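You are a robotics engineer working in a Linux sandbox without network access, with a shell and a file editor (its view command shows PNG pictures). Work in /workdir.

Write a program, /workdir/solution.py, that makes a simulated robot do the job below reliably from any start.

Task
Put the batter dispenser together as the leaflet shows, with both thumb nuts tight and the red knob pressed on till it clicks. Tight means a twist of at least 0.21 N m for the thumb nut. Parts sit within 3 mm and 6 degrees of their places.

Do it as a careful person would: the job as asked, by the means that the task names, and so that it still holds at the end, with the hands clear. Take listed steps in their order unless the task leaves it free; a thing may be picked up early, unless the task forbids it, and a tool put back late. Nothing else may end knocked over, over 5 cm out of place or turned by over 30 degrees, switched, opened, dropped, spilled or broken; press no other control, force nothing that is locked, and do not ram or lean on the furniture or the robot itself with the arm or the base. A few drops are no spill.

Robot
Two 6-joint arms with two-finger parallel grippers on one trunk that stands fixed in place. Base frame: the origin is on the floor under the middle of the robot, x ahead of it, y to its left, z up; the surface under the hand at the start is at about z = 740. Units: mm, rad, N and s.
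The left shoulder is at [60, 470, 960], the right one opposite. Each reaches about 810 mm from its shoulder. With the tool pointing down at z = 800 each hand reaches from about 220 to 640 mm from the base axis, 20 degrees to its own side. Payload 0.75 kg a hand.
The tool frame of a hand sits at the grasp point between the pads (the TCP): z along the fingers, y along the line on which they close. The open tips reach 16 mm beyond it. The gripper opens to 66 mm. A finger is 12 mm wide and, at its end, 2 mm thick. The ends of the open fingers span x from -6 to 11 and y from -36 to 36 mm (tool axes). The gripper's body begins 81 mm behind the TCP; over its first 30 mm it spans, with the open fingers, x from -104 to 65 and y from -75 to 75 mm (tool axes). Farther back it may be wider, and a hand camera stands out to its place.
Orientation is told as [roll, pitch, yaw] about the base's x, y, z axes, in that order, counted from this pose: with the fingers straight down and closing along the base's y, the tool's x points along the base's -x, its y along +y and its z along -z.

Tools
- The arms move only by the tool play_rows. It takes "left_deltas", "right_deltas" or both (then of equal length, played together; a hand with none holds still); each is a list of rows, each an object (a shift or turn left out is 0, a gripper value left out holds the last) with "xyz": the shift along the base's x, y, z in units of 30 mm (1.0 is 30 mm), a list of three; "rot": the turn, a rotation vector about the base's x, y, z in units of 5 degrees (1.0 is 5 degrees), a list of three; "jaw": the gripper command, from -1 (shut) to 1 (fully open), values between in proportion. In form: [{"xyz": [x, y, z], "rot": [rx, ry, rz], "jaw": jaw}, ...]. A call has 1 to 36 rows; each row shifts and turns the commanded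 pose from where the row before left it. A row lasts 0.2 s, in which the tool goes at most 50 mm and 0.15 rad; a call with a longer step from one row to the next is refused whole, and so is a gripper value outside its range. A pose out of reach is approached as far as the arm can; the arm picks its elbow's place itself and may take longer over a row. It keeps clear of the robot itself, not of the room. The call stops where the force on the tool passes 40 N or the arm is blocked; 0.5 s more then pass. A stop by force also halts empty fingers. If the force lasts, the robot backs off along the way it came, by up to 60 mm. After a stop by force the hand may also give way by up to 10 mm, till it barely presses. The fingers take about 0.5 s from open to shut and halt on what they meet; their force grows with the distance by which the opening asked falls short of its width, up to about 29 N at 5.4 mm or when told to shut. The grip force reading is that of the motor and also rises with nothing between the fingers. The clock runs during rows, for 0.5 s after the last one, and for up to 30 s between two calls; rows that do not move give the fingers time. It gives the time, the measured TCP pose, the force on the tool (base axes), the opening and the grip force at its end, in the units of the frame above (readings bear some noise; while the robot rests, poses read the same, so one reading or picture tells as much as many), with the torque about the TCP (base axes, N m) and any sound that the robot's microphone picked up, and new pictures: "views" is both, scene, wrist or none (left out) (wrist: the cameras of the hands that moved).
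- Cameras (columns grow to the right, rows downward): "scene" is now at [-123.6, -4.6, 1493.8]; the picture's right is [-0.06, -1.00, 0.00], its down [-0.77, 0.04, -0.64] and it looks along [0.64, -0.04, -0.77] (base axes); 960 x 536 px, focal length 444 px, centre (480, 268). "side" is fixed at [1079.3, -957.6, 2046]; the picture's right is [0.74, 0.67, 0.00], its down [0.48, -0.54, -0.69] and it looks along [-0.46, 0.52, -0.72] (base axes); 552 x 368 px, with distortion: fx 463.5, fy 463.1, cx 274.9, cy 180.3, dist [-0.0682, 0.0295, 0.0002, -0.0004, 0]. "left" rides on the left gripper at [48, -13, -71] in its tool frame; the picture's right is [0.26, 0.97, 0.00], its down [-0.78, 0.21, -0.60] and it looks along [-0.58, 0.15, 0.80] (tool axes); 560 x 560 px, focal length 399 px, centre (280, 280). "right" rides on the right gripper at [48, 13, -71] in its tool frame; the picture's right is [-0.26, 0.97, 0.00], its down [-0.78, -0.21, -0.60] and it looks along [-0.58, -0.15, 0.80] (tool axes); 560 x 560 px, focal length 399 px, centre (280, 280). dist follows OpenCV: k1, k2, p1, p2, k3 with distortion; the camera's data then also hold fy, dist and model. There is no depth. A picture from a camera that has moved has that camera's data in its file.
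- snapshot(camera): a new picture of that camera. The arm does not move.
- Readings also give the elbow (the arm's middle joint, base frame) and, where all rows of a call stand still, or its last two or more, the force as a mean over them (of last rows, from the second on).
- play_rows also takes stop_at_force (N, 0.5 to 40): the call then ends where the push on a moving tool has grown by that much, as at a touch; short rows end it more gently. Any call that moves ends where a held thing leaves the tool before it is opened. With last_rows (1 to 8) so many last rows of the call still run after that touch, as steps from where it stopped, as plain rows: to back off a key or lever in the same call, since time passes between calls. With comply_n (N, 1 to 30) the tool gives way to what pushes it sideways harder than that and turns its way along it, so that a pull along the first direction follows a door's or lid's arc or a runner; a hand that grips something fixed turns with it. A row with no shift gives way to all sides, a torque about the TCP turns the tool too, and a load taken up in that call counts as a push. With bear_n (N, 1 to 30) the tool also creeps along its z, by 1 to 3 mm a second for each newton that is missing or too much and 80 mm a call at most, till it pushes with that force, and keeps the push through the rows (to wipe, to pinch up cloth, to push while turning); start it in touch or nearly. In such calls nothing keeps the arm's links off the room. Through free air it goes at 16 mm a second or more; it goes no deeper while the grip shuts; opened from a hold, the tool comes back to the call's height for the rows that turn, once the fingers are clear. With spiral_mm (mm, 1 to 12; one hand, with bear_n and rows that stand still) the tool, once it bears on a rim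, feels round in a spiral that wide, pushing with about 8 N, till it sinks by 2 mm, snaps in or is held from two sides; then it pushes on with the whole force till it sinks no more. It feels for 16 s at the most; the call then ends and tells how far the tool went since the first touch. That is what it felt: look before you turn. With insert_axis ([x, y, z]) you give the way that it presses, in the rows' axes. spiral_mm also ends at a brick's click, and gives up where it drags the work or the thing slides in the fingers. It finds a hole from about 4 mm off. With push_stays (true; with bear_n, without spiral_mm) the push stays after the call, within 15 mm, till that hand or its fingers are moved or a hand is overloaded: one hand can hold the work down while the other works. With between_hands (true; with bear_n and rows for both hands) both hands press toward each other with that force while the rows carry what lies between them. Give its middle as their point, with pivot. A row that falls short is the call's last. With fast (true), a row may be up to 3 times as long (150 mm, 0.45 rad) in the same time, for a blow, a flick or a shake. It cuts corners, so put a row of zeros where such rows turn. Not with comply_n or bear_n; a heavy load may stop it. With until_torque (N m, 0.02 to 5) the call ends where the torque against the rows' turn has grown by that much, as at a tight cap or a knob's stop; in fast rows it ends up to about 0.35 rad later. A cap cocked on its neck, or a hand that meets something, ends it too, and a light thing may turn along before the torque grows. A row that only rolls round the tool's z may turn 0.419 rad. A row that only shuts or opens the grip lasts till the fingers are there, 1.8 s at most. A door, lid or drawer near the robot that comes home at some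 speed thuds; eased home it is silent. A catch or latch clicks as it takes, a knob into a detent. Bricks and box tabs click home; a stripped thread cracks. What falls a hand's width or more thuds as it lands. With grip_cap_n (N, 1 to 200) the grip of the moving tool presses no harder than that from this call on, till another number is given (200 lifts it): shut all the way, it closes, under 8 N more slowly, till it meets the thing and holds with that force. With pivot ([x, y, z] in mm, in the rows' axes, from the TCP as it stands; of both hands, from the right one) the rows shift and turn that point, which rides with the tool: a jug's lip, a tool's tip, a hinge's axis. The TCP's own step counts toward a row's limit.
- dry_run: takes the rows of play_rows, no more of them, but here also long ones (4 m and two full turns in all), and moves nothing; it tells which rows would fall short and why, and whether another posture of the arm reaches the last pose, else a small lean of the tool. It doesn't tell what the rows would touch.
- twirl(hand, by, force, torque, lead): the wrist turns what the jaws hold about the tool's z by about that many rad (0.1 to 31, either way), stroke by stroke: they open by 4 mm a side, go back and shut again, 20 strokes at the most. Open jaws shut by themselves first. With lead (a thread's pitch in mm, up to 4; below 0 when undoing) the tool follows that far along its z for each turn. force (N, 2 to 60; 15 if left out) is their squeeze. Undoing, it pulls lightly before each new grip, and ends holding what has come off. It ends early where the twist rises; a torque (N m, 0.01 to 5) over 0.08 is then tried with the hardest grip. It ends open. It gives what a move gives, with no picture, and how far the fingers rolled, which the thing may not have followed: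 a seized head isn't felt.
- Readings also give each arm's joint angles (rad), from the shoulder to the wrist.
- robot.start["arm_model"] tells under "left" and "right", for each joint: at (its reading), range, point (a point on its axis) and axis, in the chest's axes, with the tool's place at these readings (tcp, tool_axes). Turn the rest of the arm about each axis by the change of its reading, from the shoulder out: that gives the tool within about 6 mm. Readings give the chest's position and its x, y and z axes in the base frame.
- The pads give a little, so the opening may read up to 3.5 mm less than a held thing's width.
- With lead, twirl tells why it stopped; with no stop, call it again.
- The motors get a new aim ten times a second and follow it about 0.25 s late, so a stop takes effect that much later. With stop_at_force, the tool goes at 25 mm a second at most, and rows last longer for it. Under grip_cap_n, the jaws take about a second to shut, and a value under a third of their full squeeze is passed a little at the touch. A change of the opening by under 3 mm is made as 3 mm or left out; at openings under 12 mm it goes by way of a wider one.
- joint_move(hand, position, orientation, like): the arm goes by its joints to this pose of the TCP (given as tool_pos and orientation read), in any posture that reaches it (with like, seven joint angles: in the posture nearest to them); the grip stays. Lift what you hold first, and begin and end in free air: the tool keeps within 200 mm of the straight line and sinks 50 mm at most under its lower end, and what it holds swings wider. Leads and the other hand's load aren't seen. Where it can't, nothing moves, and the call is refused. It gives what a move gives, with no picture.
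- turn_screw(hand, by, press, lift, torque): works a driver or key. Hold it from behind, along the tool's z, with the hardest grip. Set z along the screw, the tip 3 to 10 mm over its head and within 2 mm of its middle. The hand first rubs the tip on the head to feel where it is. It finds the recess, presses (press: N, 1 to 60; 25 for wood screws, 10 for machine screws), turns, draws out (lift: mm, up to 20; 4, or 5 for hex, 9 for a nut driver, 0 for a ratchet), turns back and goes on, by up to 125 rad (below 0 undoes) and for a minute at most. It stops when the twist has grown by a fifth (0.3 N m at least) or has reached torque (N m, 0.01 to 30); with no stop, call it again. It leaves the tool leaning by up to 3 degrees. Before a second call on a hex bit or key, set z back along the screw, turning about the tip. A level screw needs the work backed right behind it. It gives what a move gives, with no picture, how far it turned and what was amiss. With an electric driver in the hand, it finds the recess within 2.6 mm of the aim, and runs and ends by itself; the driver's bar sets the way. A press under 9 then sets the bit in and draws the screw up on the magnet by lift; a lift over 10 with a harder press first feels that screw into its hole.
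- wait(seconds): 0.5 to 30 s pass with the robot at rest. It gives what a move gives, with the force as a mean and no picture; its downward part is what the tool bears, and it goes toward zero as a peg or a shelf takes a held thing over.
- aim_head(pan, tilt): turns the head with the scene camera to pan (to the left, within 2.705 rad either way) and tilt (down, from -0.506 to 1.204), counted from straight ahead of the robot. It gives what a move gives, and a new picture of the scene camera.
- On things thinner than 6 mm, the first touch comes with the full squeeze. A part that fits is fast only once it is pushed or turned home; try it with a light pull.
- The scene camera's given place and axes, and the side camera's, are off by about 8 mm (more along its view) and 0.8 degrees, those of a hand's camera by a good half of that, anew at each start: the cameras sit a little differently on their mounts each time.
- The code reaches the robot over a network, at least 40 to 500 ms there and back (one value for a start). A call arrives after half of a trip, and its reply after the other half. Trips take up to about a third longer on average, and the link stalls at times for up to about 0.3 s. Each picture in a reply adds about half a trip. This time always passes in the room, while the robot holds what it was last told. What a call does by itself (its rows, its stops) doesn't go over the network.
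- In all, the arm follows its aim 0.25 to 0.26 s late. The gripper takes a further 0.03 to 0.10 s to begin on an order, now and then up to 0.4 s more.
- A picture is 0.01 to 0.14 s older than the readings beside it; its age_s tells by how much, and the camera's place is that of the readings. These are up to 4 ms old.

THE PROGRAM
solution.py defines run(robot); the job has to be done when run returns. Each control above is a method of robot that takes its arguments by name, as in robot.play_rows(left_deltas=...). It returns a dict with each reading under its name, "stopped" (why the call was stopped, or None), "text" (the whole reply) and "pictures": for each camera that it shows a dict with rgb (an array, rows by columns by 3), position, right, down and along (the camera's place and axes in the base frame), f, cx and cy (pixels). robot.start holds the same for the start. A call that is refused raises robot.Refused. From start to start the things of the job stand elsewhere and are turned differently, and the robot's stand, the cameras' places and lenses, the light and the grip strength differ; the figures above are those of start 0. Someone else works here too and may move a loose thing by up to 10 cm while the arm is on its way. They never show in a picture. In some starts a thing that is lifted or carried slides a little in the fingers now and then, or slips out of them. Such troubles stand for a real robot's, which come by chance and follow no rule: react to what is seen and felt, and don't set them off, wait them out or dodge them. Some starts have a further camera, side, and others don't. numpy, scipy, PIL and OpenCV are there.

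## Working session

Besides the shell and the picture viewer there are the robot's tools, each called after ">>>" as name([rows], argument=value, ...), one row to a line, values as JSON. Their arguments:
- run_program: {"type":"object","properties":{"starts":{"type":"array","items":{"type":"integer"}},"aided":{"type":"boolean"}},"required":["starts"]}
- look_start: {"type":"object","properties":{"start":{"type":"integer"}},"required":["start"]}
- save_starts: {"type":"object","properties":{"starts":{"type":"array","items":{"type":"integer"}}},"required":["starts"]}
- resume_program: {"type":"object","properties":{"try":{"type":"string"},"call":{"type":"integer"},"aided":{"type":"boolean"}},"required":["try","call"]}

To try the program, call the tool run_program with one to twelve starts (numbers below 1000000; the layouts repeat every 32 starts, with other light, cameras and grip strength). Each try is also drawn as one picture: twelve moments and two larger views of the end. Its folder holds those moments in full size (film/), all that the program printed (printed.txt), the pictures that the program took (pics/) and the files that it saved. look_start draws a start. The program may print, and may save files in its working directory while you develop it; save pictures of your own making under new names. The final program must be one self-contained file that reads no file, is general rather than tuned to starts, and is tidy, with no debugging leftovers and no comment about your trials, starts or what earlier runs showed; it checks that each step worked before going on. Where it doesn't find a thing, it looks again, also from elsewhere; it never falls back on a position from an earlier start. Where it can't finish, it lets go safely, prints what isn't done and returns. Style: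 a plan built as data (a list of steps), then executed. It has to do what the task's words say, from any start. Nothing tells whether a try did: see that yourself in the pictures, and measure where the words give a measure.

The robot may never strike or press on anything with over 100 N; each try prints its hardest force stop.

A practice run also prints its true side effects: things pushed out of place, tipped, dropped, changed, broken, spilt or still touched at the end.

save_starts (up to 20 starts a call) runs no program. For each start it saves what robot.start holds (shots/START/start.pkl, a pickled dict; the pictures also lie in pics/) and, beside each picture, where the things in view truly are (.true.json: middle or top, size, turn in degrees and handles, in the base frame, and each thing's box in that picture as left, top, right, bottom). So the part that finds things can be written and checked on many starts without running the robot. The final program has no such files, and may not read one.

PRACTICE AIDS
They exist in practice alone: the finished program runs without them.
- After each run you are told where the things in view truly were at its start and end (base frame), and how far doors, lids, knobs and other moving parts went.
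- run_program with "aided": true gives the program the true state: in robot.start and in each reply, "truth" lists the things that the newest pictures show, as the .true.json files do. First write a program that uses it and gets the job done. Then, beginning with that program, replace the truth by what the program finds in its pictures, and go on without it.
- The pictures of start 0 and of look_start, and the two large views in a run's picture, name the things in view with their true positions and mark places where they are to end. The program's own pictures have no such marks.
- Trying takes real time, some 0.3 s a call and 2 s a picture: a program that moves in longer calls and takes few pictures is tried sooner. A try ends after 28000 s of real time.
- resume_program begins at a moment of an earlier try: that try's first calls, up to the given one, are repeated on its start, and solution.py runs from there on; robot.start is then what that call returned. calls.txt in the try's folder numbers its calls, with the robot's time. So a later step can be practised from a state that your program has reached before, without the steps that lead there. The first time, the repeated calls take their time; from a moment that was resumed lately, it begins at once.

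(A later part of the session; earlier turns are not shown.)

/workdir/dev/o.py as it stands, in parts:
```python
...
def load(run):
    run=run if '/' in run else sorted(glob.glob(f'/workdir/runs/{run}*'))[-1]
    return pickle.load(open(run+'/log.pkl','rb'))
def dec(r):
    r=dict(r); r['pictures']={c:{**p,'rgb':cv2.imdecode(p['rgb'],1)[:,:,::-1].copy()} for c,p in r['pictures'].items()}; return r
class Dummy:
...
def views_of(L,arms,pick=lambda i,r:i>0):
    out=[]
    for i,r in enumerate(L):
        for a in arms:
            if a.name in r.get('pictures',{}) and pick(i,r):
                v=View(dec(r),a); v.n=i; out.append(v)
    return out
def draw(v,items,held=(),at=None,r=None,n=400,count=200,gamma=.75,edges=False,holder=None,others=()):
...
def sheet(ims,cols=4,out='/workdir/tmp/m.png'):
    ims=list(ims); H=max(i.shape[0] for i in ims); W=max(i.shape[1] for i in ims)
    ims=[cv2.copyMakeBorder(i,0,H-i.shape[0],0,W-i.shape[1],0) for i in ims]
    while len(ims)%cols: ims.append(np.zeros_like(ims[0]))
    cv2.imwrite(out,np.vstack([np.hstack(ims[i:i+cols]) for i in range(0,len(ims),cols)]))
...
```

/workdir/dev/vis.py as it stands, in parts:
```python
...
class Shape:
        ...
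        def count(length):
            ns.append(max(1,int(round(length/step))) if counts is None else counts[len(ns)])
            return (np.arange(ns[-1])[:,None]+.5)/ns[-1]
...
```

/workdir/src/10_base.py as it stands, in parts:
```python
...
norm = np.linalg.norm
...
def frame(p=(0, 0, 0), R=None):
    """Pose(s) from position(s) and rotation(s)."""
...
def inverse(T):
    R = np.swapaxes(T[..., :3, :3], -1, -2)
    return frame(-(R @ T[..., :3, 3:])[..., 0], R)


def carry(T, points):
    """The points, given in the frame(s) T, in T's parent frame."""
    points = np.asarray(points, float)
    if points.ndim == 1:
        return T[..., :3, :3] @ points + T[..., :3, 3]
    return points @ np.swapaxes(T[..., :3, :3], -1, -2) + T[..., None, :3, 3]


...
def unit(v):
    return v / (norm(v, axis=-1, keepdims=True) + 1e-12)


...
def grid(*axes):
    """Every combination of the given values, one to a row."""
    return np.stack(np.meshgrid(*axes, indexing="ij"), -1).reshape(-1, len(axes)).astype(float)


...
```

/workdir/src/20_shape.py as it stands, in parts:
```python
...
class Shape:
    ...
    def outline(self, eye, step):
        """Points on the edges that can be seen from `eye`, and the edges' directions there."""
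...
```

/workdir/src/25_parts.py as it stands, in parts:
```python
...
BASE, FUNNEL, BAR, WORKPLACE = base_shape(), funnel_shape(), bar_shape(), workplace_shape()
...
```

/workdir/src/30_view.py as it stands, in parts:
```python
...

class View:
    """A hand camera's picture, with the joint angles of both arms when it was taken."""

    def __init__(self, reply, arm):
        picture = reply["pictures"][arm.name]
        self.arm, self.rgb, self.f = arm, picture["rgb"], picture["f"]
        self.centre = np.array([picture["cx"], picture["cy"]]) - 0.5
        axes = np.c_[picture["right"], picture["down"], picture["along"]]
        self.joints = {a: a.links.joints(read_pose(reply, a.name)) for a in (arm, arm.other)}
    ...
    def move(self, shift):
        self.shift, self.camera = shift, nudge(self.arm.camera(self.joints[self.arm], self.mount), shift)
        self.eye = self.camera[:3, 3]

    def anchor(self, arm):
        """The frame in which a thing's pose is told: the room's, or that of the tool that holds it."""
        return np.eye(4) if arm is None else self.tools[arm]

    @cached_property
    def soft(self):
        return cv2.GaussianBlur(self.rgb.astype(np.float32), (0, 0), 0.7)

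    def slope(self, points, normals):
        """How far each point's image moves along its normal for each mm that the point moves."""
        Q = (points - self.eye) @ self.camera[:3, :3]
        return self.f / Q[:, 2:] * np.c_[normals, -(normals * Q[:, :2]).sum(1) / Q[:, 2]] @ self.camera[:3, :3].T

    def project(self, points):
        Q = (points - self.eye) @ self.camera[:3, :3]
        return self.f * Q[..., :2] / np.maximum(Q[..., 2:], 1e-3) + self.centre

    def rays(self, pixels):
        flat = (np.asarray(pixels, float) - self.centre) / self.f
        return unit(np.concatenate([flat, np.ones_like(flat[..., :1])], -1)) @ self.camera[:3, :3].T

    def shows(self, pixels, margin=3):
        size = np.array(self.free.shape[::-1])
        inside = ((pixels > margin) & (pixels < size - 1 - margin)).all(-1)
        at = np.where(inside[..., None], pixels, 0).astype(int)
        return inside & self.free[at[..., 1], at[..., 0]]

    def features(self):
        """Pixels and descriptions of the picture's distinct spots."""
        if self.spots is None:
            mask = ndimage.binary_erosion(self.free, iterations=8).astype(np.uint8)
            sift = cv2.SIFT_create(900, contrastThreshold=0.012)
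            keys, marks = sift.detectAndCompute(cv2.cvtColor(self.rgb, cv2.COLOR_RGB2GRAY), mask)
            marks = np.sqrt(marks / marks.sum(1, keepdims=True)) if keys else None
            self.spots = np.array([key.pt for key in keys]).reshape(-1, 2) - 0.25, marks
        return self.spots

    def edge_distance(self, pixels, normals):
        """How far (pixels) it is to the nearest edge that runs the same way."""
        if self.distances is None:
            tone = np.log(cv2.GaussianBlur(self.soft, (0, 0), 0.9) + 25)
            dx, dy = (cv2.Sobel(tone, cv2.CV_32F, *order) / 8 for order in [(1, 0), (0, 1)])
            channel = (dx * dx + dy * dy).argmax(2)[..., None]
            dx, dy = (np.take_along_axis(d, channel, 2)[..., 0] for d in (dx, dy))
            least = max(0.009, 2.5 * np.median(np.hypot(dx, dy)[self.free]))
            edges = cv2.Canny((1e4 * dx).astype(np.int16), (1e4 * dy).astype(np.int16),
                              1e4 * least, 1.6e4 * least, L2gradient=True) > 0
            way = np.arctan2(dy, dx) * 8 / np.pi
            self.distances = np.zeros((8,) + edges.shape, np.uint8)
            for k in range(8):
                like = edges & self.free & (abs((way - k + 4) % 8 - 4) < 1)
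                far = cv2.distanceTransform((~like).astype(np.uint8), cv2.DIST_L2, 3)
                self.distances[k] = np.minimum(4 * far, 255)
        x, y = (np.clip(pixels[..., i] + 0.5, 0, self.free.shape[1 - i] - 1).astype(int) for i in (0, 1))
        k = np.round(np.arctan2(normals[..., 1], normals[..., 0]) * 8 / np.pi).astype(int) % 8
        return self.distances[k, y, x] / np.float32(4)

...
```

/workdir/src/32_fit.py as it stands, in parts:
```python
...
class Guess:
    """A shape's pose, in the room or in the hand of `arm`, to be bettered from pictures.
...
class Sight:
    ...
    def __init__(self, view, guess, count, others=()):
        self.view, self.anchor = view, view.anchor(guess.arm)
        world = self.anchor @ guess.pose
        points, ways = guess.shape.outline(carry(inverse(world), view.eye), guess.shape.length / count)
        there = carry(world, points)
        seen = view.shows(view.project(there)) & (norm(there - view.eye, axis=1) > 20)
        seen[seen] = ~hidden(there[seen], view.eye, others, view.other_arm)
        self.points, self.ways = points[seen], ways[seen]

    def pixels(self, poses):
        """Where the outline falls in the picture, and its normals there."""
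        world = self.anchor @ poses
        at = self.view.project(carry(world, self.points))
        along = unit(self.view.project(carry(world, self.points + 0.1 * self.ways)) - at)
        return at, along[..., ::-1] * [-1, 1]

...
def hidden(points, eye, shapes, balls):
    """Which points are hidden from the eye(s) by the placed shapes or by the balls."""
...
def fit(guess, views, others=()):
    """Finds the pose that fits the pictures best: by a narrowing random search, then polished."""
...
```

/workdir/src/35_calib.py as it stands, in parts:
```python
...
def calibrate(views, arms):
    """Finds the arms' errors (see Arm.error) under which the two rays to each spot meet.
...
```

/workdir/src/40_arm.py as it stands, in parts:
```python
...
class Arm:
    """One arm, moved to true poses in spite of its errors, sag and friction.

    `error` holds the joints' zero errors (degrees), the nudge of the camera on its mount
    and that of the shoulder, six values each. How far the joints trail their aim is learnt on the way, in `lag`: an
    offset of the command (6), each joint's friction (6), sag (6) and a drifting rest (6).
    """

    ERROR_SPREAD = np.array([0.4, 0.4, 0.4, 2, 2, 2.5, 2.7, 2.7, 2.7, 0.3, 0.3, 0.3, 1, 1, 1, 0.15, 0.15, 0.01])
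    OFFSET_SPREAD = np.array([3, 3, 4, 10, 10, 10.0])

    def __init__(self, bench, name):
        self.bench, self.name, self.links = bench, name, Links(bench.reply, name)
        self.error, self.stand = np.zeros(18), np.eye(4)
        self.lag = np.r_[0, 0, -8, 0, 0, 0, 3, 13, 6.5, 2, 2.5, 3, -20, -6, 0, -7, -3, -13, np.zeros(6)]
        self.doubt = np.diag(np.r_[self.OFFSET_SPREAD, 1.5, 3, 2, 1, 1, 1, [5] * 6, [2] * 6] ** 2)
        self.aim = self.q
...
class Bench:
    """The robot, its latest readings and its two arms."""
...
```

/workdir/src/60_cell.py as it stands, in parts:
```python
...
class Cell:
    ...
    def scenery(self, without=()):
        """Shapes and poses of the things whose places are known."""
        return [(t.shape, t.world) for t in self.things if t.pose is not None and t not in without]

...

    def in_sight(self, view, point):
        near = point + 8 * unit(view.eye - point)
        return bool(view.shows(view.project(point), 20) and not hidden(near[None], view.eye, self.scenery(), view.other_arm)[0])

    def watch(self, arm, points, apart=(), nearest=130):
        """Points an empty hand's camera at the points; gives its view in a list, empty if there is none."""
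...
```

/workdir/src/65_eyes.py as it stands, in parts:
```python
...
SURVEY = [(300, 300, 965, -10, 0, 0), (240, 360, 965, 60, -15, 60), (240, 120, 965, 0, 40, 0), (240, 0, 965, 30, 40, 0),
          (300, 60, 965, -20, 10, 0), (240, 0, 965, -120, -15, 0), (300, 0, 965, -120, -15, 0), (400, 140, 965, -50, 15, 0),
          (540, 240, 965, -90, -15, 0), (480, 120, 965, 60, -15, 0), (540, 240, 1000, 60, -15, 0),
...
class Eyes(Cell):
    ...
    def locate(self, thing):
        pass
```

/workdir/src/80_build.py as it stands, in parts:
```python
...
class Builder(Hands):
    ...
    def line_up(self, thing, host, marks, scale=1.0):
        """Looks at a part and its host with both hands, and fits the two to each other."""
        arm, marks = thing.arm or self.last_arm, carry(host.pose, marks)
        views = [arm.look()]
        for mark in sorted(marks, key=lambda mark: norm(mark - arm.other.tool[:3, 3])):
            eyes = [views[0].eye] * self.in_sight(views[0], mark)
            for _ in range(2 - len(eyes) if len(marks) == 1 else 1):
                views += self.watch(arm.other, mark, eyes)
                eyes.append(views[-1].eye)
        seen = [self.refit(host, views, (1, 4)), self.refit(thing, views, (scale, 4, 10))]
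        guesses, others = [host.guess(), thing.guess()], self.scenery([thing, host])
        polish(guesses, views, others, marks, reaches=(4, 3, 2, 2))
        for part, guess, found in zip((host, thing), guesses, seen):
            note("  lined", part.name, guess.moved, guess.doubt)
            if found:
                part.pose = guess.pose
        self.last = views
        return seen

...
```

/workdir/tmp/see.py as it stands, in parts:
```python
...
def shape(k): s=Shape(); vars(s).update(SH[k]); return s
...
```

>>> run_program(starts=[1,6,13,24])

```text
start 1: the program ran to its end; ended at 144 s after 62 calls; force stops 0; side effects: none; picture: runs/030_start1/film.png
truly, at the start (base frame, mm): dispenser base middle [423.0, -20.0, 759.0], turned -88.0 degrees; drip catcher middle [309.0, 282.0, 758.0], turned 113.0 degrees; square post middle [530.0, -195.0, 829.0], turned -90.0 degrees; square post middle [530.0, -270.0, 829.0], turned -90.0 degrees; batter funnel middle [505.0, 185.0, 800.0], turned -90.0 degrees; valve rod middle [435.0, -270.0, 815.0], turned -90.0 degrees; coil spring middle [456.0, -226.0, 763.0], turned -14.0 degrees; portion ring middle [540.0, -151.0, 757.0], turned -80.0 degrees; bridge bar middle [311.0, -28.0, 754.0], turned -92.0 degrees; thumb nut middle [255.0, -57.0, 748.0], turned -75.0 degrees; thumb nut middle [335.0, 147.0, 756.0], turned 78.0 degrees; lift knob middle [254.0, -176.0, 751.0], turned 4.0 degrees
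truly, at the end (base frame, mm): dispenser base middle [423.0, -20.0, 759.0], turned -88.0 degrees; drip catcher middle [309.0, 282.0, 758.0], turned 113.0 degrees; square post middle [530.0, -195.0, 829.0], turned -90.0 degrees; square post middle [530.0, -270.0, 829.0], turned -90.0 degrees; batter funnel middle [505.0, 185.0, 800.0], turned -90.0 degrees; valve rod middle [435.0, -270.0, 815.0], turned -90.0 degrees; coil spring middle [456.0, -226.0, 763.0], turned -14.0 degrees; portion ring middle [540.0, -151.0, 757.0], turned -80.0 degrees; bridge bar middle [311.0, -28.0, 754.0], turned -92.0 degrees; thumb nut middle [255.0, -57.0, 748.0], turned -75.0 degrees; thumb nut middle [335.0, 147.0, 756.0], turned 78.0 degrees; lift knob middle [254.0, -176.0, 751.0], turned 4.0 degrees; number ball middle [315.0, 420.0, 762.0], turned -90.0 degrees; number ball middle [315.0, 365.0, 762.0], turned -90.0 degrees; number ball middle [315.0, 475.0, 762.0], turned -90.0 degrees; number ball middle [370.0, 392.0, 762.0], turned -90.0 degrees
28
calls 62 cpu 2

start 6: the program ran to its end; ended at 143 s after 62 calls; force stops 0; side effects: none; picture: runs/030_start6/film.png
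truly, at the start (base frame, mm): dispenser base middle [374.0, -72.0, 759.0], turned -87.0 degrees; drip catcher middle [308.0, 255.0, 753.0], turned -170.0 degrees; square post middle [480.0, -245.0, 829.0], turned -90.0 degrees; square post middle [480.0, -320.0, 829.0], turned -90.0 degrees; batter funnel middle [455.0, 135.0, 800.0], turned -90.0 degrees; valve rod middle [385.0, -320.0, 815.0], turned -90.0 degrees; coil spring middle [221.0, -391.0, 755.0], turned 33.0 degrees; portion ring middle [304.0, -275.0, 757.0], turned -162.0 degrees; bridge bar middle [271.0, -65.0, 754.0], turned -84.0 degrees; thumb nut middle [442.0, 266.0, 748.0], turned -111.0 degrees; thumb nut middle [230.0, 114.0, 756.0], turned -53.0 degrees; lift knob middle [342.0, -379.0, 756.0], turned 147.0 degrees; number ball middle [265.0, 315.0, 762.0], turned -90.0 degrees; batter dispenser leaflet middle [645.0, -7.0, 873.0], turned -90.0 degrees; number ball middle [320.0, 343.0, 762.0], turned -90.0 degrees; number ball middle [265.0, 370.0, 762.0], turned -90.0 degrees
truly, at the end (base frame, mm): dispenser base middle [374.0, -72.0, 759.0], turned -87.0 degrees; drip catcher middle [308.0, 255.0, 753.0], turned -170.0 degrees; square post middle [480.0, -245.0, 829.0], turned -90.0 degrees; square post middle [480.0, -320.0, 829.0], turned -90.0 degrees; batter funnel middle [455.0, 135.0, 800.0], turned -90.0 degrees; valve rod middle [385.0, -320.0, 815.0], turned -90.0 degrees; coil spring middle [221.0, -391.0, 755.0], turned 33.0 degrees; portion ring middle [304.0, -275.0, 757.0], turned -162.0 degrees; bridge bar middle [271.0, -65.0, 754.0], turned -84.0 degrees; thumb nut middle [442.0, 266.0, 748.0], turned -111.0 degrees; thumb nut middle [230.0, 114.0, 756.0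], turned -53.0 degrees; lift knob middle [342.0, -379.0, 756.0], turned 147.0 degrees; number ball middle [320.0, 398.0, 762.0], turned -90.0 degrees; number ball middle [265.0, 425.0, 762.0], turned -90.0 degrees; number ball middle [265.0, 370.0, 762.0], turned -90.0 degrees; number ball middle [320.0, 343.0, 762.0], turned -90.0 degrees
28
calls 62 cpu 2

start 13: the program ran to its end; ended at 149 s after 62 calls; force stops 0; side effects: none; picture: runs/030_start13/film.png
truly, at the start (base frame, mm): dispenser base middle [488.0, -24.0, 759.0], turned -90.0 degrees; drip catcher middle [414.0, 297.0, 753.0], turned -80.0 degrees; square post middle [580.0, -195.0, 829.0], turned -90.0 degrees; square post middle [580.0, -270.0, 829.0], turned -90.0 degrees; batter funnel middle [555.0, 185.0, 800.0], turned -90.0 degrees; valve rod middle [485.0, -270.0, 815.0], turned -90.0 degrees; coil spring middle [316.0, -291.0, 755.0], turned 160.0 degrees; portion ring middle [528.0, -208.0, 757.0], turned -36.0 degrees; bridge bar middle [364.0, -19.0, 754.0], turned -98.0 degrees; thumb nut middle [305.0, 300.0, 748.0], turned -140.0 degrees; thumb nut middle [372.0, 200.0, 756.0], turned 3.0 degrees; lift knob middle [691.0, -281.0, 751.0], turned 42.0 degrees; number ball middle [365.0, 365.0, 762.0], turned -90.0 degrees
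truly, at the end (base frame, mm): dispenser base middle [488.0, -24.0, 759.0], turned -90.0 degrees; drip catcher middle [414.0, 297.0, 753.0], turned -80.0 degrees; square post middle [580.0, -195.0, 829.0], turned -90.0 degrees; square post middle [580.0, -270.0, 829.0], turned -90.0 degrees; batter funnel middle [555.0, 185.0, 800.0], turned -90.0 degrees; valve rod middle [485.0, -270.0, 815.0], turned -90.0 degrees; coil spring middle [316.0, -291.0, 755.0], turned 160.0 degrees; portion ring middle [528.0, -208.0, 757.0], turned -36.0 degrees; bridge bar middle [364.0, -19.0, 754.0], turned -98.0 degrees; thumb nut middle [305.0, 300.0, 748.0], turned -140.0 degrees; thumb nut middle [372.0, 200.0, 756.0], turned 3.0 degrees; lift knob middle [691.0, -281.0, 751.0], turned 42.0 degrees; number ball middle [365.0, 420.0, 762.0], turned -90.0 degrees; number ball middle [365.0, 365.0, 762.0], turned -90.0 degrees; number ball middle [365.0, 475.0, 762.0], turned -90.0 degrees; number ball middle [420.0, 392.0, 762.0], turned -90.0 degrees
28
calls 62 cpu 2

start 24: the program ran to its end; ended at 164 s after 62 calls; force stops 0; side effects: none; picture: runs/030_start24/film.png
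truly, at the start (base frame, mm): dispenser base middle [540.0, -125.0, 759.0], turned -89.0 degrees; drip catcher middle [479.0, 46.0, 761.0], turned 131.0 degrees; square post middle [630.0, -295.0, 829.0], turned -90.0 degrees; square post middle [630.0, -370.0, 829.0], turned -90.0 degrees; batter funnel middle [612.0, 161.0, 800.0], turned 180.0 degrees; valve rod middle [535.0, -370.0, 815.0], turned -90.0 degrees; coil spring middle [439.0, -368.0, 763.0], turned 178.0 degrees; portion ring middle [355.0, -203.0, 749.0], turned -76.0 degrees; bridge bar middle [421.0, -118.0, 754.0], turned -97.0 degrees; thumb nut middle [351.0, 109.0, 748.0], turned -85.0 degrees; thumb nut middle [408.0, -257.0, 756.0], turned 151.0 degrees; lift knob middle [506.0, -292.0, 759.0], turned -180.0 degrees; number ball middle [415.0, 265.0, 762.0], turned -90.0 degrees; number ball middle [470.0, 292.0, 762.0], turned -90.0 degrees; number ball middle [415.0, 320.0, 762.0], turned -90.0 degrees; number ball middle [470.0, 347.0, 762.0], turned -90.0 degrees
truly, at the end (base frame, mm): dispenser base middle [540.0, -125.0, 759.0], turned -89.0 degrees; drip catcher middle [479.0, 46.0, 761.0], turned 131.0 degrees; square post middle [630.0, -295.0, 829.0], turned -90.0 degrees; square post middle [630.0, -370.0, 829.0], turned -90.0 degrees; batter funnel middle [612.0, 161.0, 800.0], turned 180.0 degrees; valve rod middle [535.0, -370.0, 815.0], turned -90.0 degrees; coil spring middle [439.0, -368.0, 763.0], turned 178.0 degrees; portion ring middle [355.0, -203.0, 749.0], turned -76.0 degrees; bridge bar middle [421.0, -118.0, 754.0], turned -97.0 degrees; thumb nut middle [351.0, 109.0, 748.0], turned -85.0 degrees; thumb nut middle [408.0, -257.0, 756.0], turned 151.0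 degrees; lift knob middle [506.0, -292.0, 759.0], turned -180.0 degrees; number ball middle [415.0, 375.0, 762.0], turned -90.0 degrees; number ball middle [415.0, 320.0, 762.0], turned -90.0 degrees; hand wheel middle [410.0, 530.0, 765.0], turned -90.0 degrees; number ball middle [415.0, 265.0, 762.0], turned -90.0 degrees
28
calls 62 cpu 2
```

```bash
cd /workdir; ls runs | tail -5; du -sh runs; df -h . | tail -1
```

```text
029_start1
030_start1
030_start13
030_start24
030_start6
1.1G	runs
/dev/vda        252G  2.7G   79G   4% /
```

```bash
cd /workdir; cat > tmp/s2.py <<'E'
exec(open('dev/o.py').read())
sys.path.insert(0,'tmp'); from tab import truth
def survey_data(s,fresh=False):
    run=[r for r in sorted(glob.glob(f'/workdir/runs/*_start{s}')) if int(r.split('/')[-1][:3])>=30][0]; L=load(run); b=Bench(Dummy(dec(L[0]))); vs=views_of(L,b.arms)[:28]
    f=f'tmp/scal_{s}.pkl'
    if os.path.exists(f) and not fresh:
        for a,e in zip(b.arms,pickle.load(open(f,'rb'))): a.error=e
        for v in vs: v.locate()
    else:
        t=time.time(); d=calibrate(vs,b.arms); print(s,'cal',round(time.time()-t),calibrate.debug,'\n',d.reshape(2,-1)[:,:9]); pickle.dump([a.error for a in b.arms],open(f,'wb'))
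        for a in b.arms: print(a.error)
    return L,b,vs
if __name__=='__main__':
    for s in (1,6,13,24): L,b,vs=survey_data(s,True)
    print([e for e,_ in pickle.load(open('tmp/cal1.pkl','rb'))])
    sheet([draw(v,[],n=240) for v in vs],7)
E
python3 tmp/s2.py
```

```text
1 cal 7 (np.float64(0.2526820275014246), 2987) 
 [[0.3  0.4  0.31 0.02 0.05 0.13 0.26 0.32 0.42]
 [0.29 0.4  0.28 0.02 0.05 0.13 0.24 0.32 0.39]]
[-0.14 -0.31 -0.21 -1.48 -3.54  3.21 -2.62 -0.6   1.99  0.09  0.21  0.06 -0.17 -0.2  -0.09 -0.    0.12 -0.  ]
[-0.32 -0.1   0.16 -1.02 -0.77  1.86 -3.2   1.24 -0.95  0.39  0.29  0.01  0.17  0.2   0.09  0.04 -0.12 -0.  ]
6 cal 6 (np.float64(0.2918954596854164), 2934) 
 [[0.3  0.4  0.31 0.03 0.05 0.13 0.29 0.33 0.42]
 [0.31 0.41 0.27 0.02 0.04 0.13 0.21 0.25 0.38]]
[-1.65  0.33 -0.21  2.53 -4.52 -1.99  7.59 -1.62 -0.24  0.05  0.01 -0.03 -0.83 -0.26 -0.18  0.05  0.05 -0.  ]
[-0.54  0.28 -0.01 -0.71 -0.29 -3.19 -1.62  0.85  0.16  0.04 -0.39 -0.06  0.83  0.26  0.18  0.02 -0.05 -0.  ]
13 cal 7 (np.float64(0.24046631984701783), 2698) 
 [[0.34 0.42 0.36 0.03 0.06 0.13 0.29 0.36 0.47]
 [0.34 0.39 0.3  0.02 0.05 0.13 0.29 0.32 0.44]]
[ 0.96 -0.05 -0.19 -0.07  2.4  -1.98  2.65  2.72  2.62 -0.07  0.34 -0.06  0.35  0.31 -0.19 -0.03  0.1   0.  ]
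[-0.05  0.22 -0.16  2.67 -2.4  -0.37 -3.53  4.76  3.67 -0.35 -0.55 -0.06 -0.35 -0.31  0.19  0.1  -0.1  -0.  ]
24 cal 8 (np.float64(0.2706055736780378), 2434) 
 [[0.34 0.42 0.34 0.02 0.06 0.13 0.28 0.31 0.48]
 [0.37 0.44 0.32 0.02 0.05 0.13 0.32 0.36 0.5 ]]
[ 0.75 -0.1  -0.48 -2.73 -0.66  3.71  0.67 -3.15 -1.41  0.12 -0.15  0.08 -0.08  0.5  -0.08 -0.03 -0.01  0.  ]
[-0.96 -0.45  0.08  2.59 -0.42 -1.15  5.15  4.28 -4.72  0.   -0.1  -0.05  0.08 -0.5   0.08  0.06  0.01 -0.  ]
[array([-0.19, -0.05, -0.56, -1.4 , -3.44,  2.94, -2.03, -1.22,  2.11, -0.02,  0.23,  0.06, -0.23, -0.48, -0.26,  0.09,  0.12, -0.  ]), array([-0.41, -0.09,  0.16, -0.99, -0.8 ,  1.75, -3.22,  0.86, -0.63,  0.32,  0.39,  0.01,  0.23,  0.48,  0.26,  0.01, -0.12, -0.  ])]
```

View /workdir/tmp/m.png

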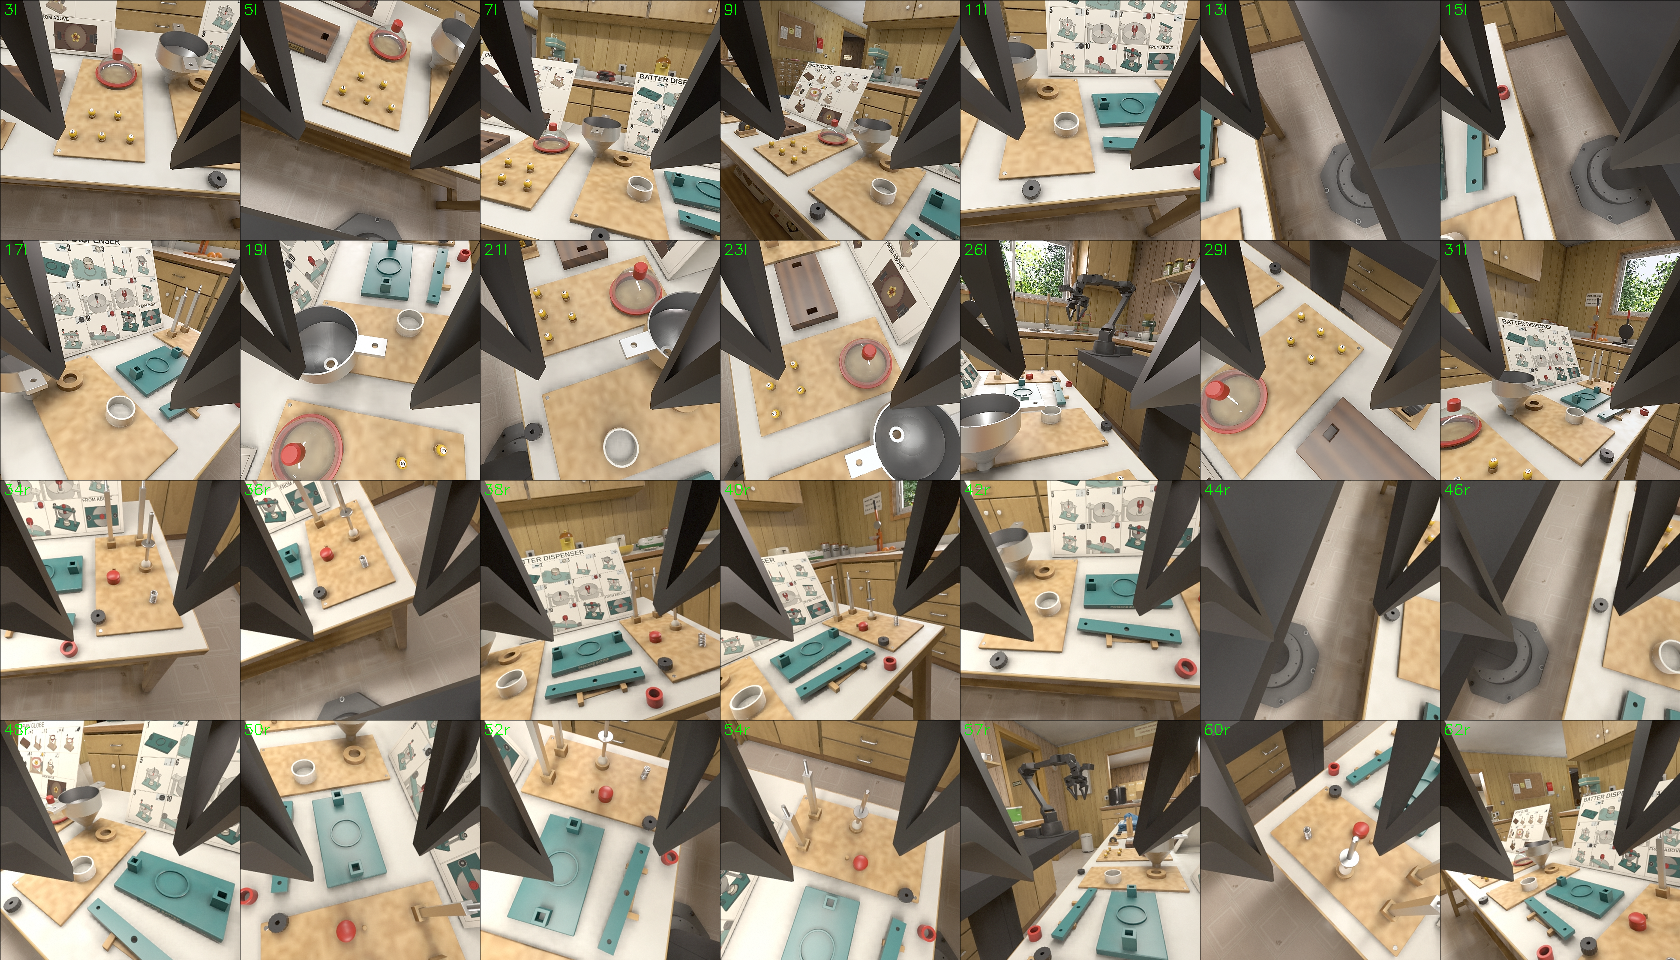

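```bash
cd /workdir; python3 - <<'E'
def sub(f,a,b,n=1):
    s=open(f).read(); assert s.count(a)>=1,(f,a); open(f,'w').write(s.replace(a,b) if n==0 else s.replace(a,b,n))
sub('src/65_eyes.py','(240, 0, 965, -120, -15, 0), (300, 0, 965, -120, -15, 0),','(300, 0, 965, -75, -10, 0), (400, 40, 965, -110, -10, 0),')
sub('src/40_arm.py','[0.4, 0.4, 0.4, 2, 2, 2.5, 2.7, 2.7, 2.7, 0.3, 0.3, 0.3,','[0.7, 0.5, 0.5, 2.3, 2.3, 2.5, 3.2, 3.2, 3.2, 0.3, 0.3, 0.3,')
sub('src/30_view.py','''    def features(self):''','''    @cached_property
    def colours(self):
        """For each colour, how far (pixels) it is to the nearest patch of it."""
        red, green, blue = np.moveaxis(self.soft + 8, 2, 0)
        patches = {"red": red > 1.55 * np.maximum(green, blue), "teal": np.minimum(green, blue) > 1.1 * red,
                   "dark": self.soft.max(2) < 0.55 * np.percentile(self.soft.max(2)[self.free], 75)}
        return {name: cv2.distanceTransform((~(patch & self.free)).astype(np.uint8), cv2.DIST_L2, 3).astype(np.float16)
                for name, patch in patches.items()}

    def features(self):''')
open('src/32_fit.py','a').write('''

def scan(shape, rests, spots, views, others, slack):
    """How well the shape fits, to within `slack` mm, in each of its `rests` (rows) at each of the spots (columns)."""
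    hits, seen = np.zeros((2, len(rests), len(spots)))
    middles = spots + np.mean(carry(rests, shape.middle), 0)
    tiles = np.unique(spots[:, :2] // 110, axis=0, return_inverse=True)[1].ravel()
    clear = np.array([view.sees(middles, others) for view in views])
    sizes = np.array([view.f / norm(middles - view.eye, axis=1) for view in views]) * clear
    clear &= sizes >= np.sort(sizes, 0)[-6:][0]
    if shape.colour:
        tinted = np.array([pick_pixels(view.colours[shape.colour], view.project(middles)) for view in views]) < 8 * sizes
        clear &= (tinted & clear).sum(0) > 0.6 * clear.sum(0)
    for view, visible, size in zip(views, clear, sizes):
        for tile, (k, rest) in product(np.unique(tiles[visible]), enumerate(rests)):
            here = visible & (tiles == tile)
            pose = frame(spots[here].mean(0)) @ rest
            points, ways = shape.outline(carry(inverse(pose), view.eye), shape.length / 70)
            along = view.project(carry(pose, points + 0.1 * ways)) - view.project(carry(pose, points))
            at = view.project(spots[here][:, None] + carry(rest, points))
            shown, far = view.shows(at), view.edge_distance(at, along[:, ::-1] * [-1, 1]) / size[here][:, None]
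            hits[k, here] += (shown * np.exp(-0.5 * (far / slack) ** 2)).sum(1)
            seen[k, here] += shown.sum(1)
    return hits / (seen + 15)
''')
sub('src/30_view.py','''class View:''','''def pick_pixels(image, pixels, *planes):
    """The image's values at the nearest pixels that it has."""
    x, y = (np.clip(pixels[..., i] + 0.5, 0, image.shape[-1 - i] - 1).astype(int) for i in (0, 1))
    return image[(*planes, y, x)]


class View:''')
sub('src/30_view.py','''        x, y = (np.clip(pixels[..., i] + 0.5, 0, self.free.shape[1 - i] - 1).astype(int) for i in (0, 1))
        k = np''','''        k = np''')
sub('src/30_view.py','return self.distances[k, y, x] / np.float32(4)','return pick_pixels(self.distances, pixels, k) / np.float32(4)')
sub('src/30_view.py','''        size = np.array(self.free.shape[::-1])
        inside = ((pixels > margin) & (pixels < size - 1 - margin)).all(-1)
        at = np.where(inside[..., None], pixels, 0).astype(int)
        return inside & self.free[at[..., 1], at[..., 0]]
''','''        size = np.array(self.free.shape[::-1])
        return ((pixels > margin) & (pixels < size - 1 - margin)).all(-1) & pick_pixels(self.free, pixels)

    def sees(self, points, others, margin=3):
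        """Which of the points are in the picture, with neither the shapes `others` nor an arm before them."""
        seen = self.shows(self.project(points), margin) & (norm(points - self.eye, axis=1) > 20)
        seen[seen] = ~hidden(points[seen], self.eye, others, self.other_arm)
        return seen
''')
sub('src/32_fit.py','''        there = carry(world, points)
        seen = view.shows(view.project(there)) & (norm(there - view.eye, axis=1) > 20)
        seen[seen] = ~hidden(there[seen], view.eye, others, view.other_arm)
''','''        seen = view.sees(carry(world, points), others)
''')
sub('src/60_cell.py','''    def in_sight(self, view, point):
        near = point + 8 * unit(view.eye - point)
        return bool(view.shows(view.project(point), 20) and not hidden(near[None], view.eye, self.scenery(), view.other_arm)[0])

''','')
sub('src/80_build.py','''            eyes = [views[0].eye] * self.in_sight(views[0], mark)
''','''            near = mark + 8 * unit(views[0].eye - mark)
            eyes = [views[0].eye] if views[0].sees(near[None], self.scenery(), 20)[0] else []
''')
E
cat > tmp/s3.py <<'E'
__name__='x'; exec(open('tmp/s2.py').read())
def find_workplace(vs):
    pts,ways=WORKPLACE.outline(np.array([400,0,3000.]),14); sh=grid(np.arange(-90,140,7),np.arange(-150,200,7),[0]); hits=np.zeros(len(sh)); seen=hits.copy()
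    for v in vs:
        P=sh[:,None]+pts; at=v.project(P); al=v.project(P+.1*ways)-at; sho=v.shows(at)
        hits+=(sho*np.exp(-.5*(v.edge_distance(at,al[...,::-1]*[-1,1])/5)**2)).sum(1); seen+=sho.sum(1)
    sc=hits/seen; return sh[sc.argmax()],sc.max(),np.sort(sc[norm(sh-sh[sc.argmax()],axis=1)>25])[-1]
for s in (1,6,13,24):
    L,b,vs=survey_data(s,True); t=time.time(); sh,sc,second=find_workplace(vs); t1=time.time()
    g=fit(Guess(WORKPLACE,frame(sh),[5,5,3,.5,.5,1]),vs); print(s,sh,sc,second,g.moved,g.score,t1-t,time.time()-t1)
    for a in b.arms: a.stand=inverse(g.pose)
    for v in vs: v.locate()
    # leaflet ortho image
    Y,Z=np.meshgrid(np.arange(300,-380,-1.5),np.arange(1030,730,-1.5)); P=np.stack([591.5+.58*(Z-740),Y,Z],-1); ims=[]
    for v in vs:
        at=v.project(P); m=v.shows(at); ims.append((m.mean(),cv2.remap(v.rgb[:,:,::-1].copy(),at.astype(np.float32),None,1)*m[...,None]))
    ims.sort(key=lambda x:-x[0]); pickle.dump([i for _,i in ims[:4]],open(f'tmp/lf{s}.pkl','wb'))
sheet([i for s in (1,6,13,24) for i in pickle.load(open(f'tmp/lf{s}.pkl','rb'))])
E
python3 tmp/s3.py | grep -v '^ *\[' 
```

```text
1 cal 7 (np.float64(0.24724612636696044), 2987) 
1 [ 8. -3.  0.] 0.8296656885519702 0.6095083695563717 [-0.33 -1.48  2.04  0.21 -0.25 -0.75] 0.6881574 2.3523643016815186 1.208859920501709
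6 cal 7 (np.float64(0.28495975110257893), 2934) 
6 [-48. -59.   0.] 0.7715208290526585 0.5845526688977292 [ 4.78  3.92 -1.47  0.1   0.28 -0.99] 0.74966335 2.2136754989624023 1.0792627334594727
13 cal 7 (np.float64(0.23216392358304716), 2698) 
13 [50. 11.  0.] 0.8098679147833111 0.5879075438887985 [ 1.35 -2.79 -0.44  0.07 -0.    0.93] 0.7555014 2.109262228012085 1.1740970611572266
24 cal 8 (np.float64(0.24296028108422546), 2434) 
24 [ 106. -101.    0.] 0.9091020156299426 0.6644594759335232 [-1.75  0.34  1.53 -0.   -0.25 -0.29] 0.76345986 2.1865339279174805 1.1759583950042725
```

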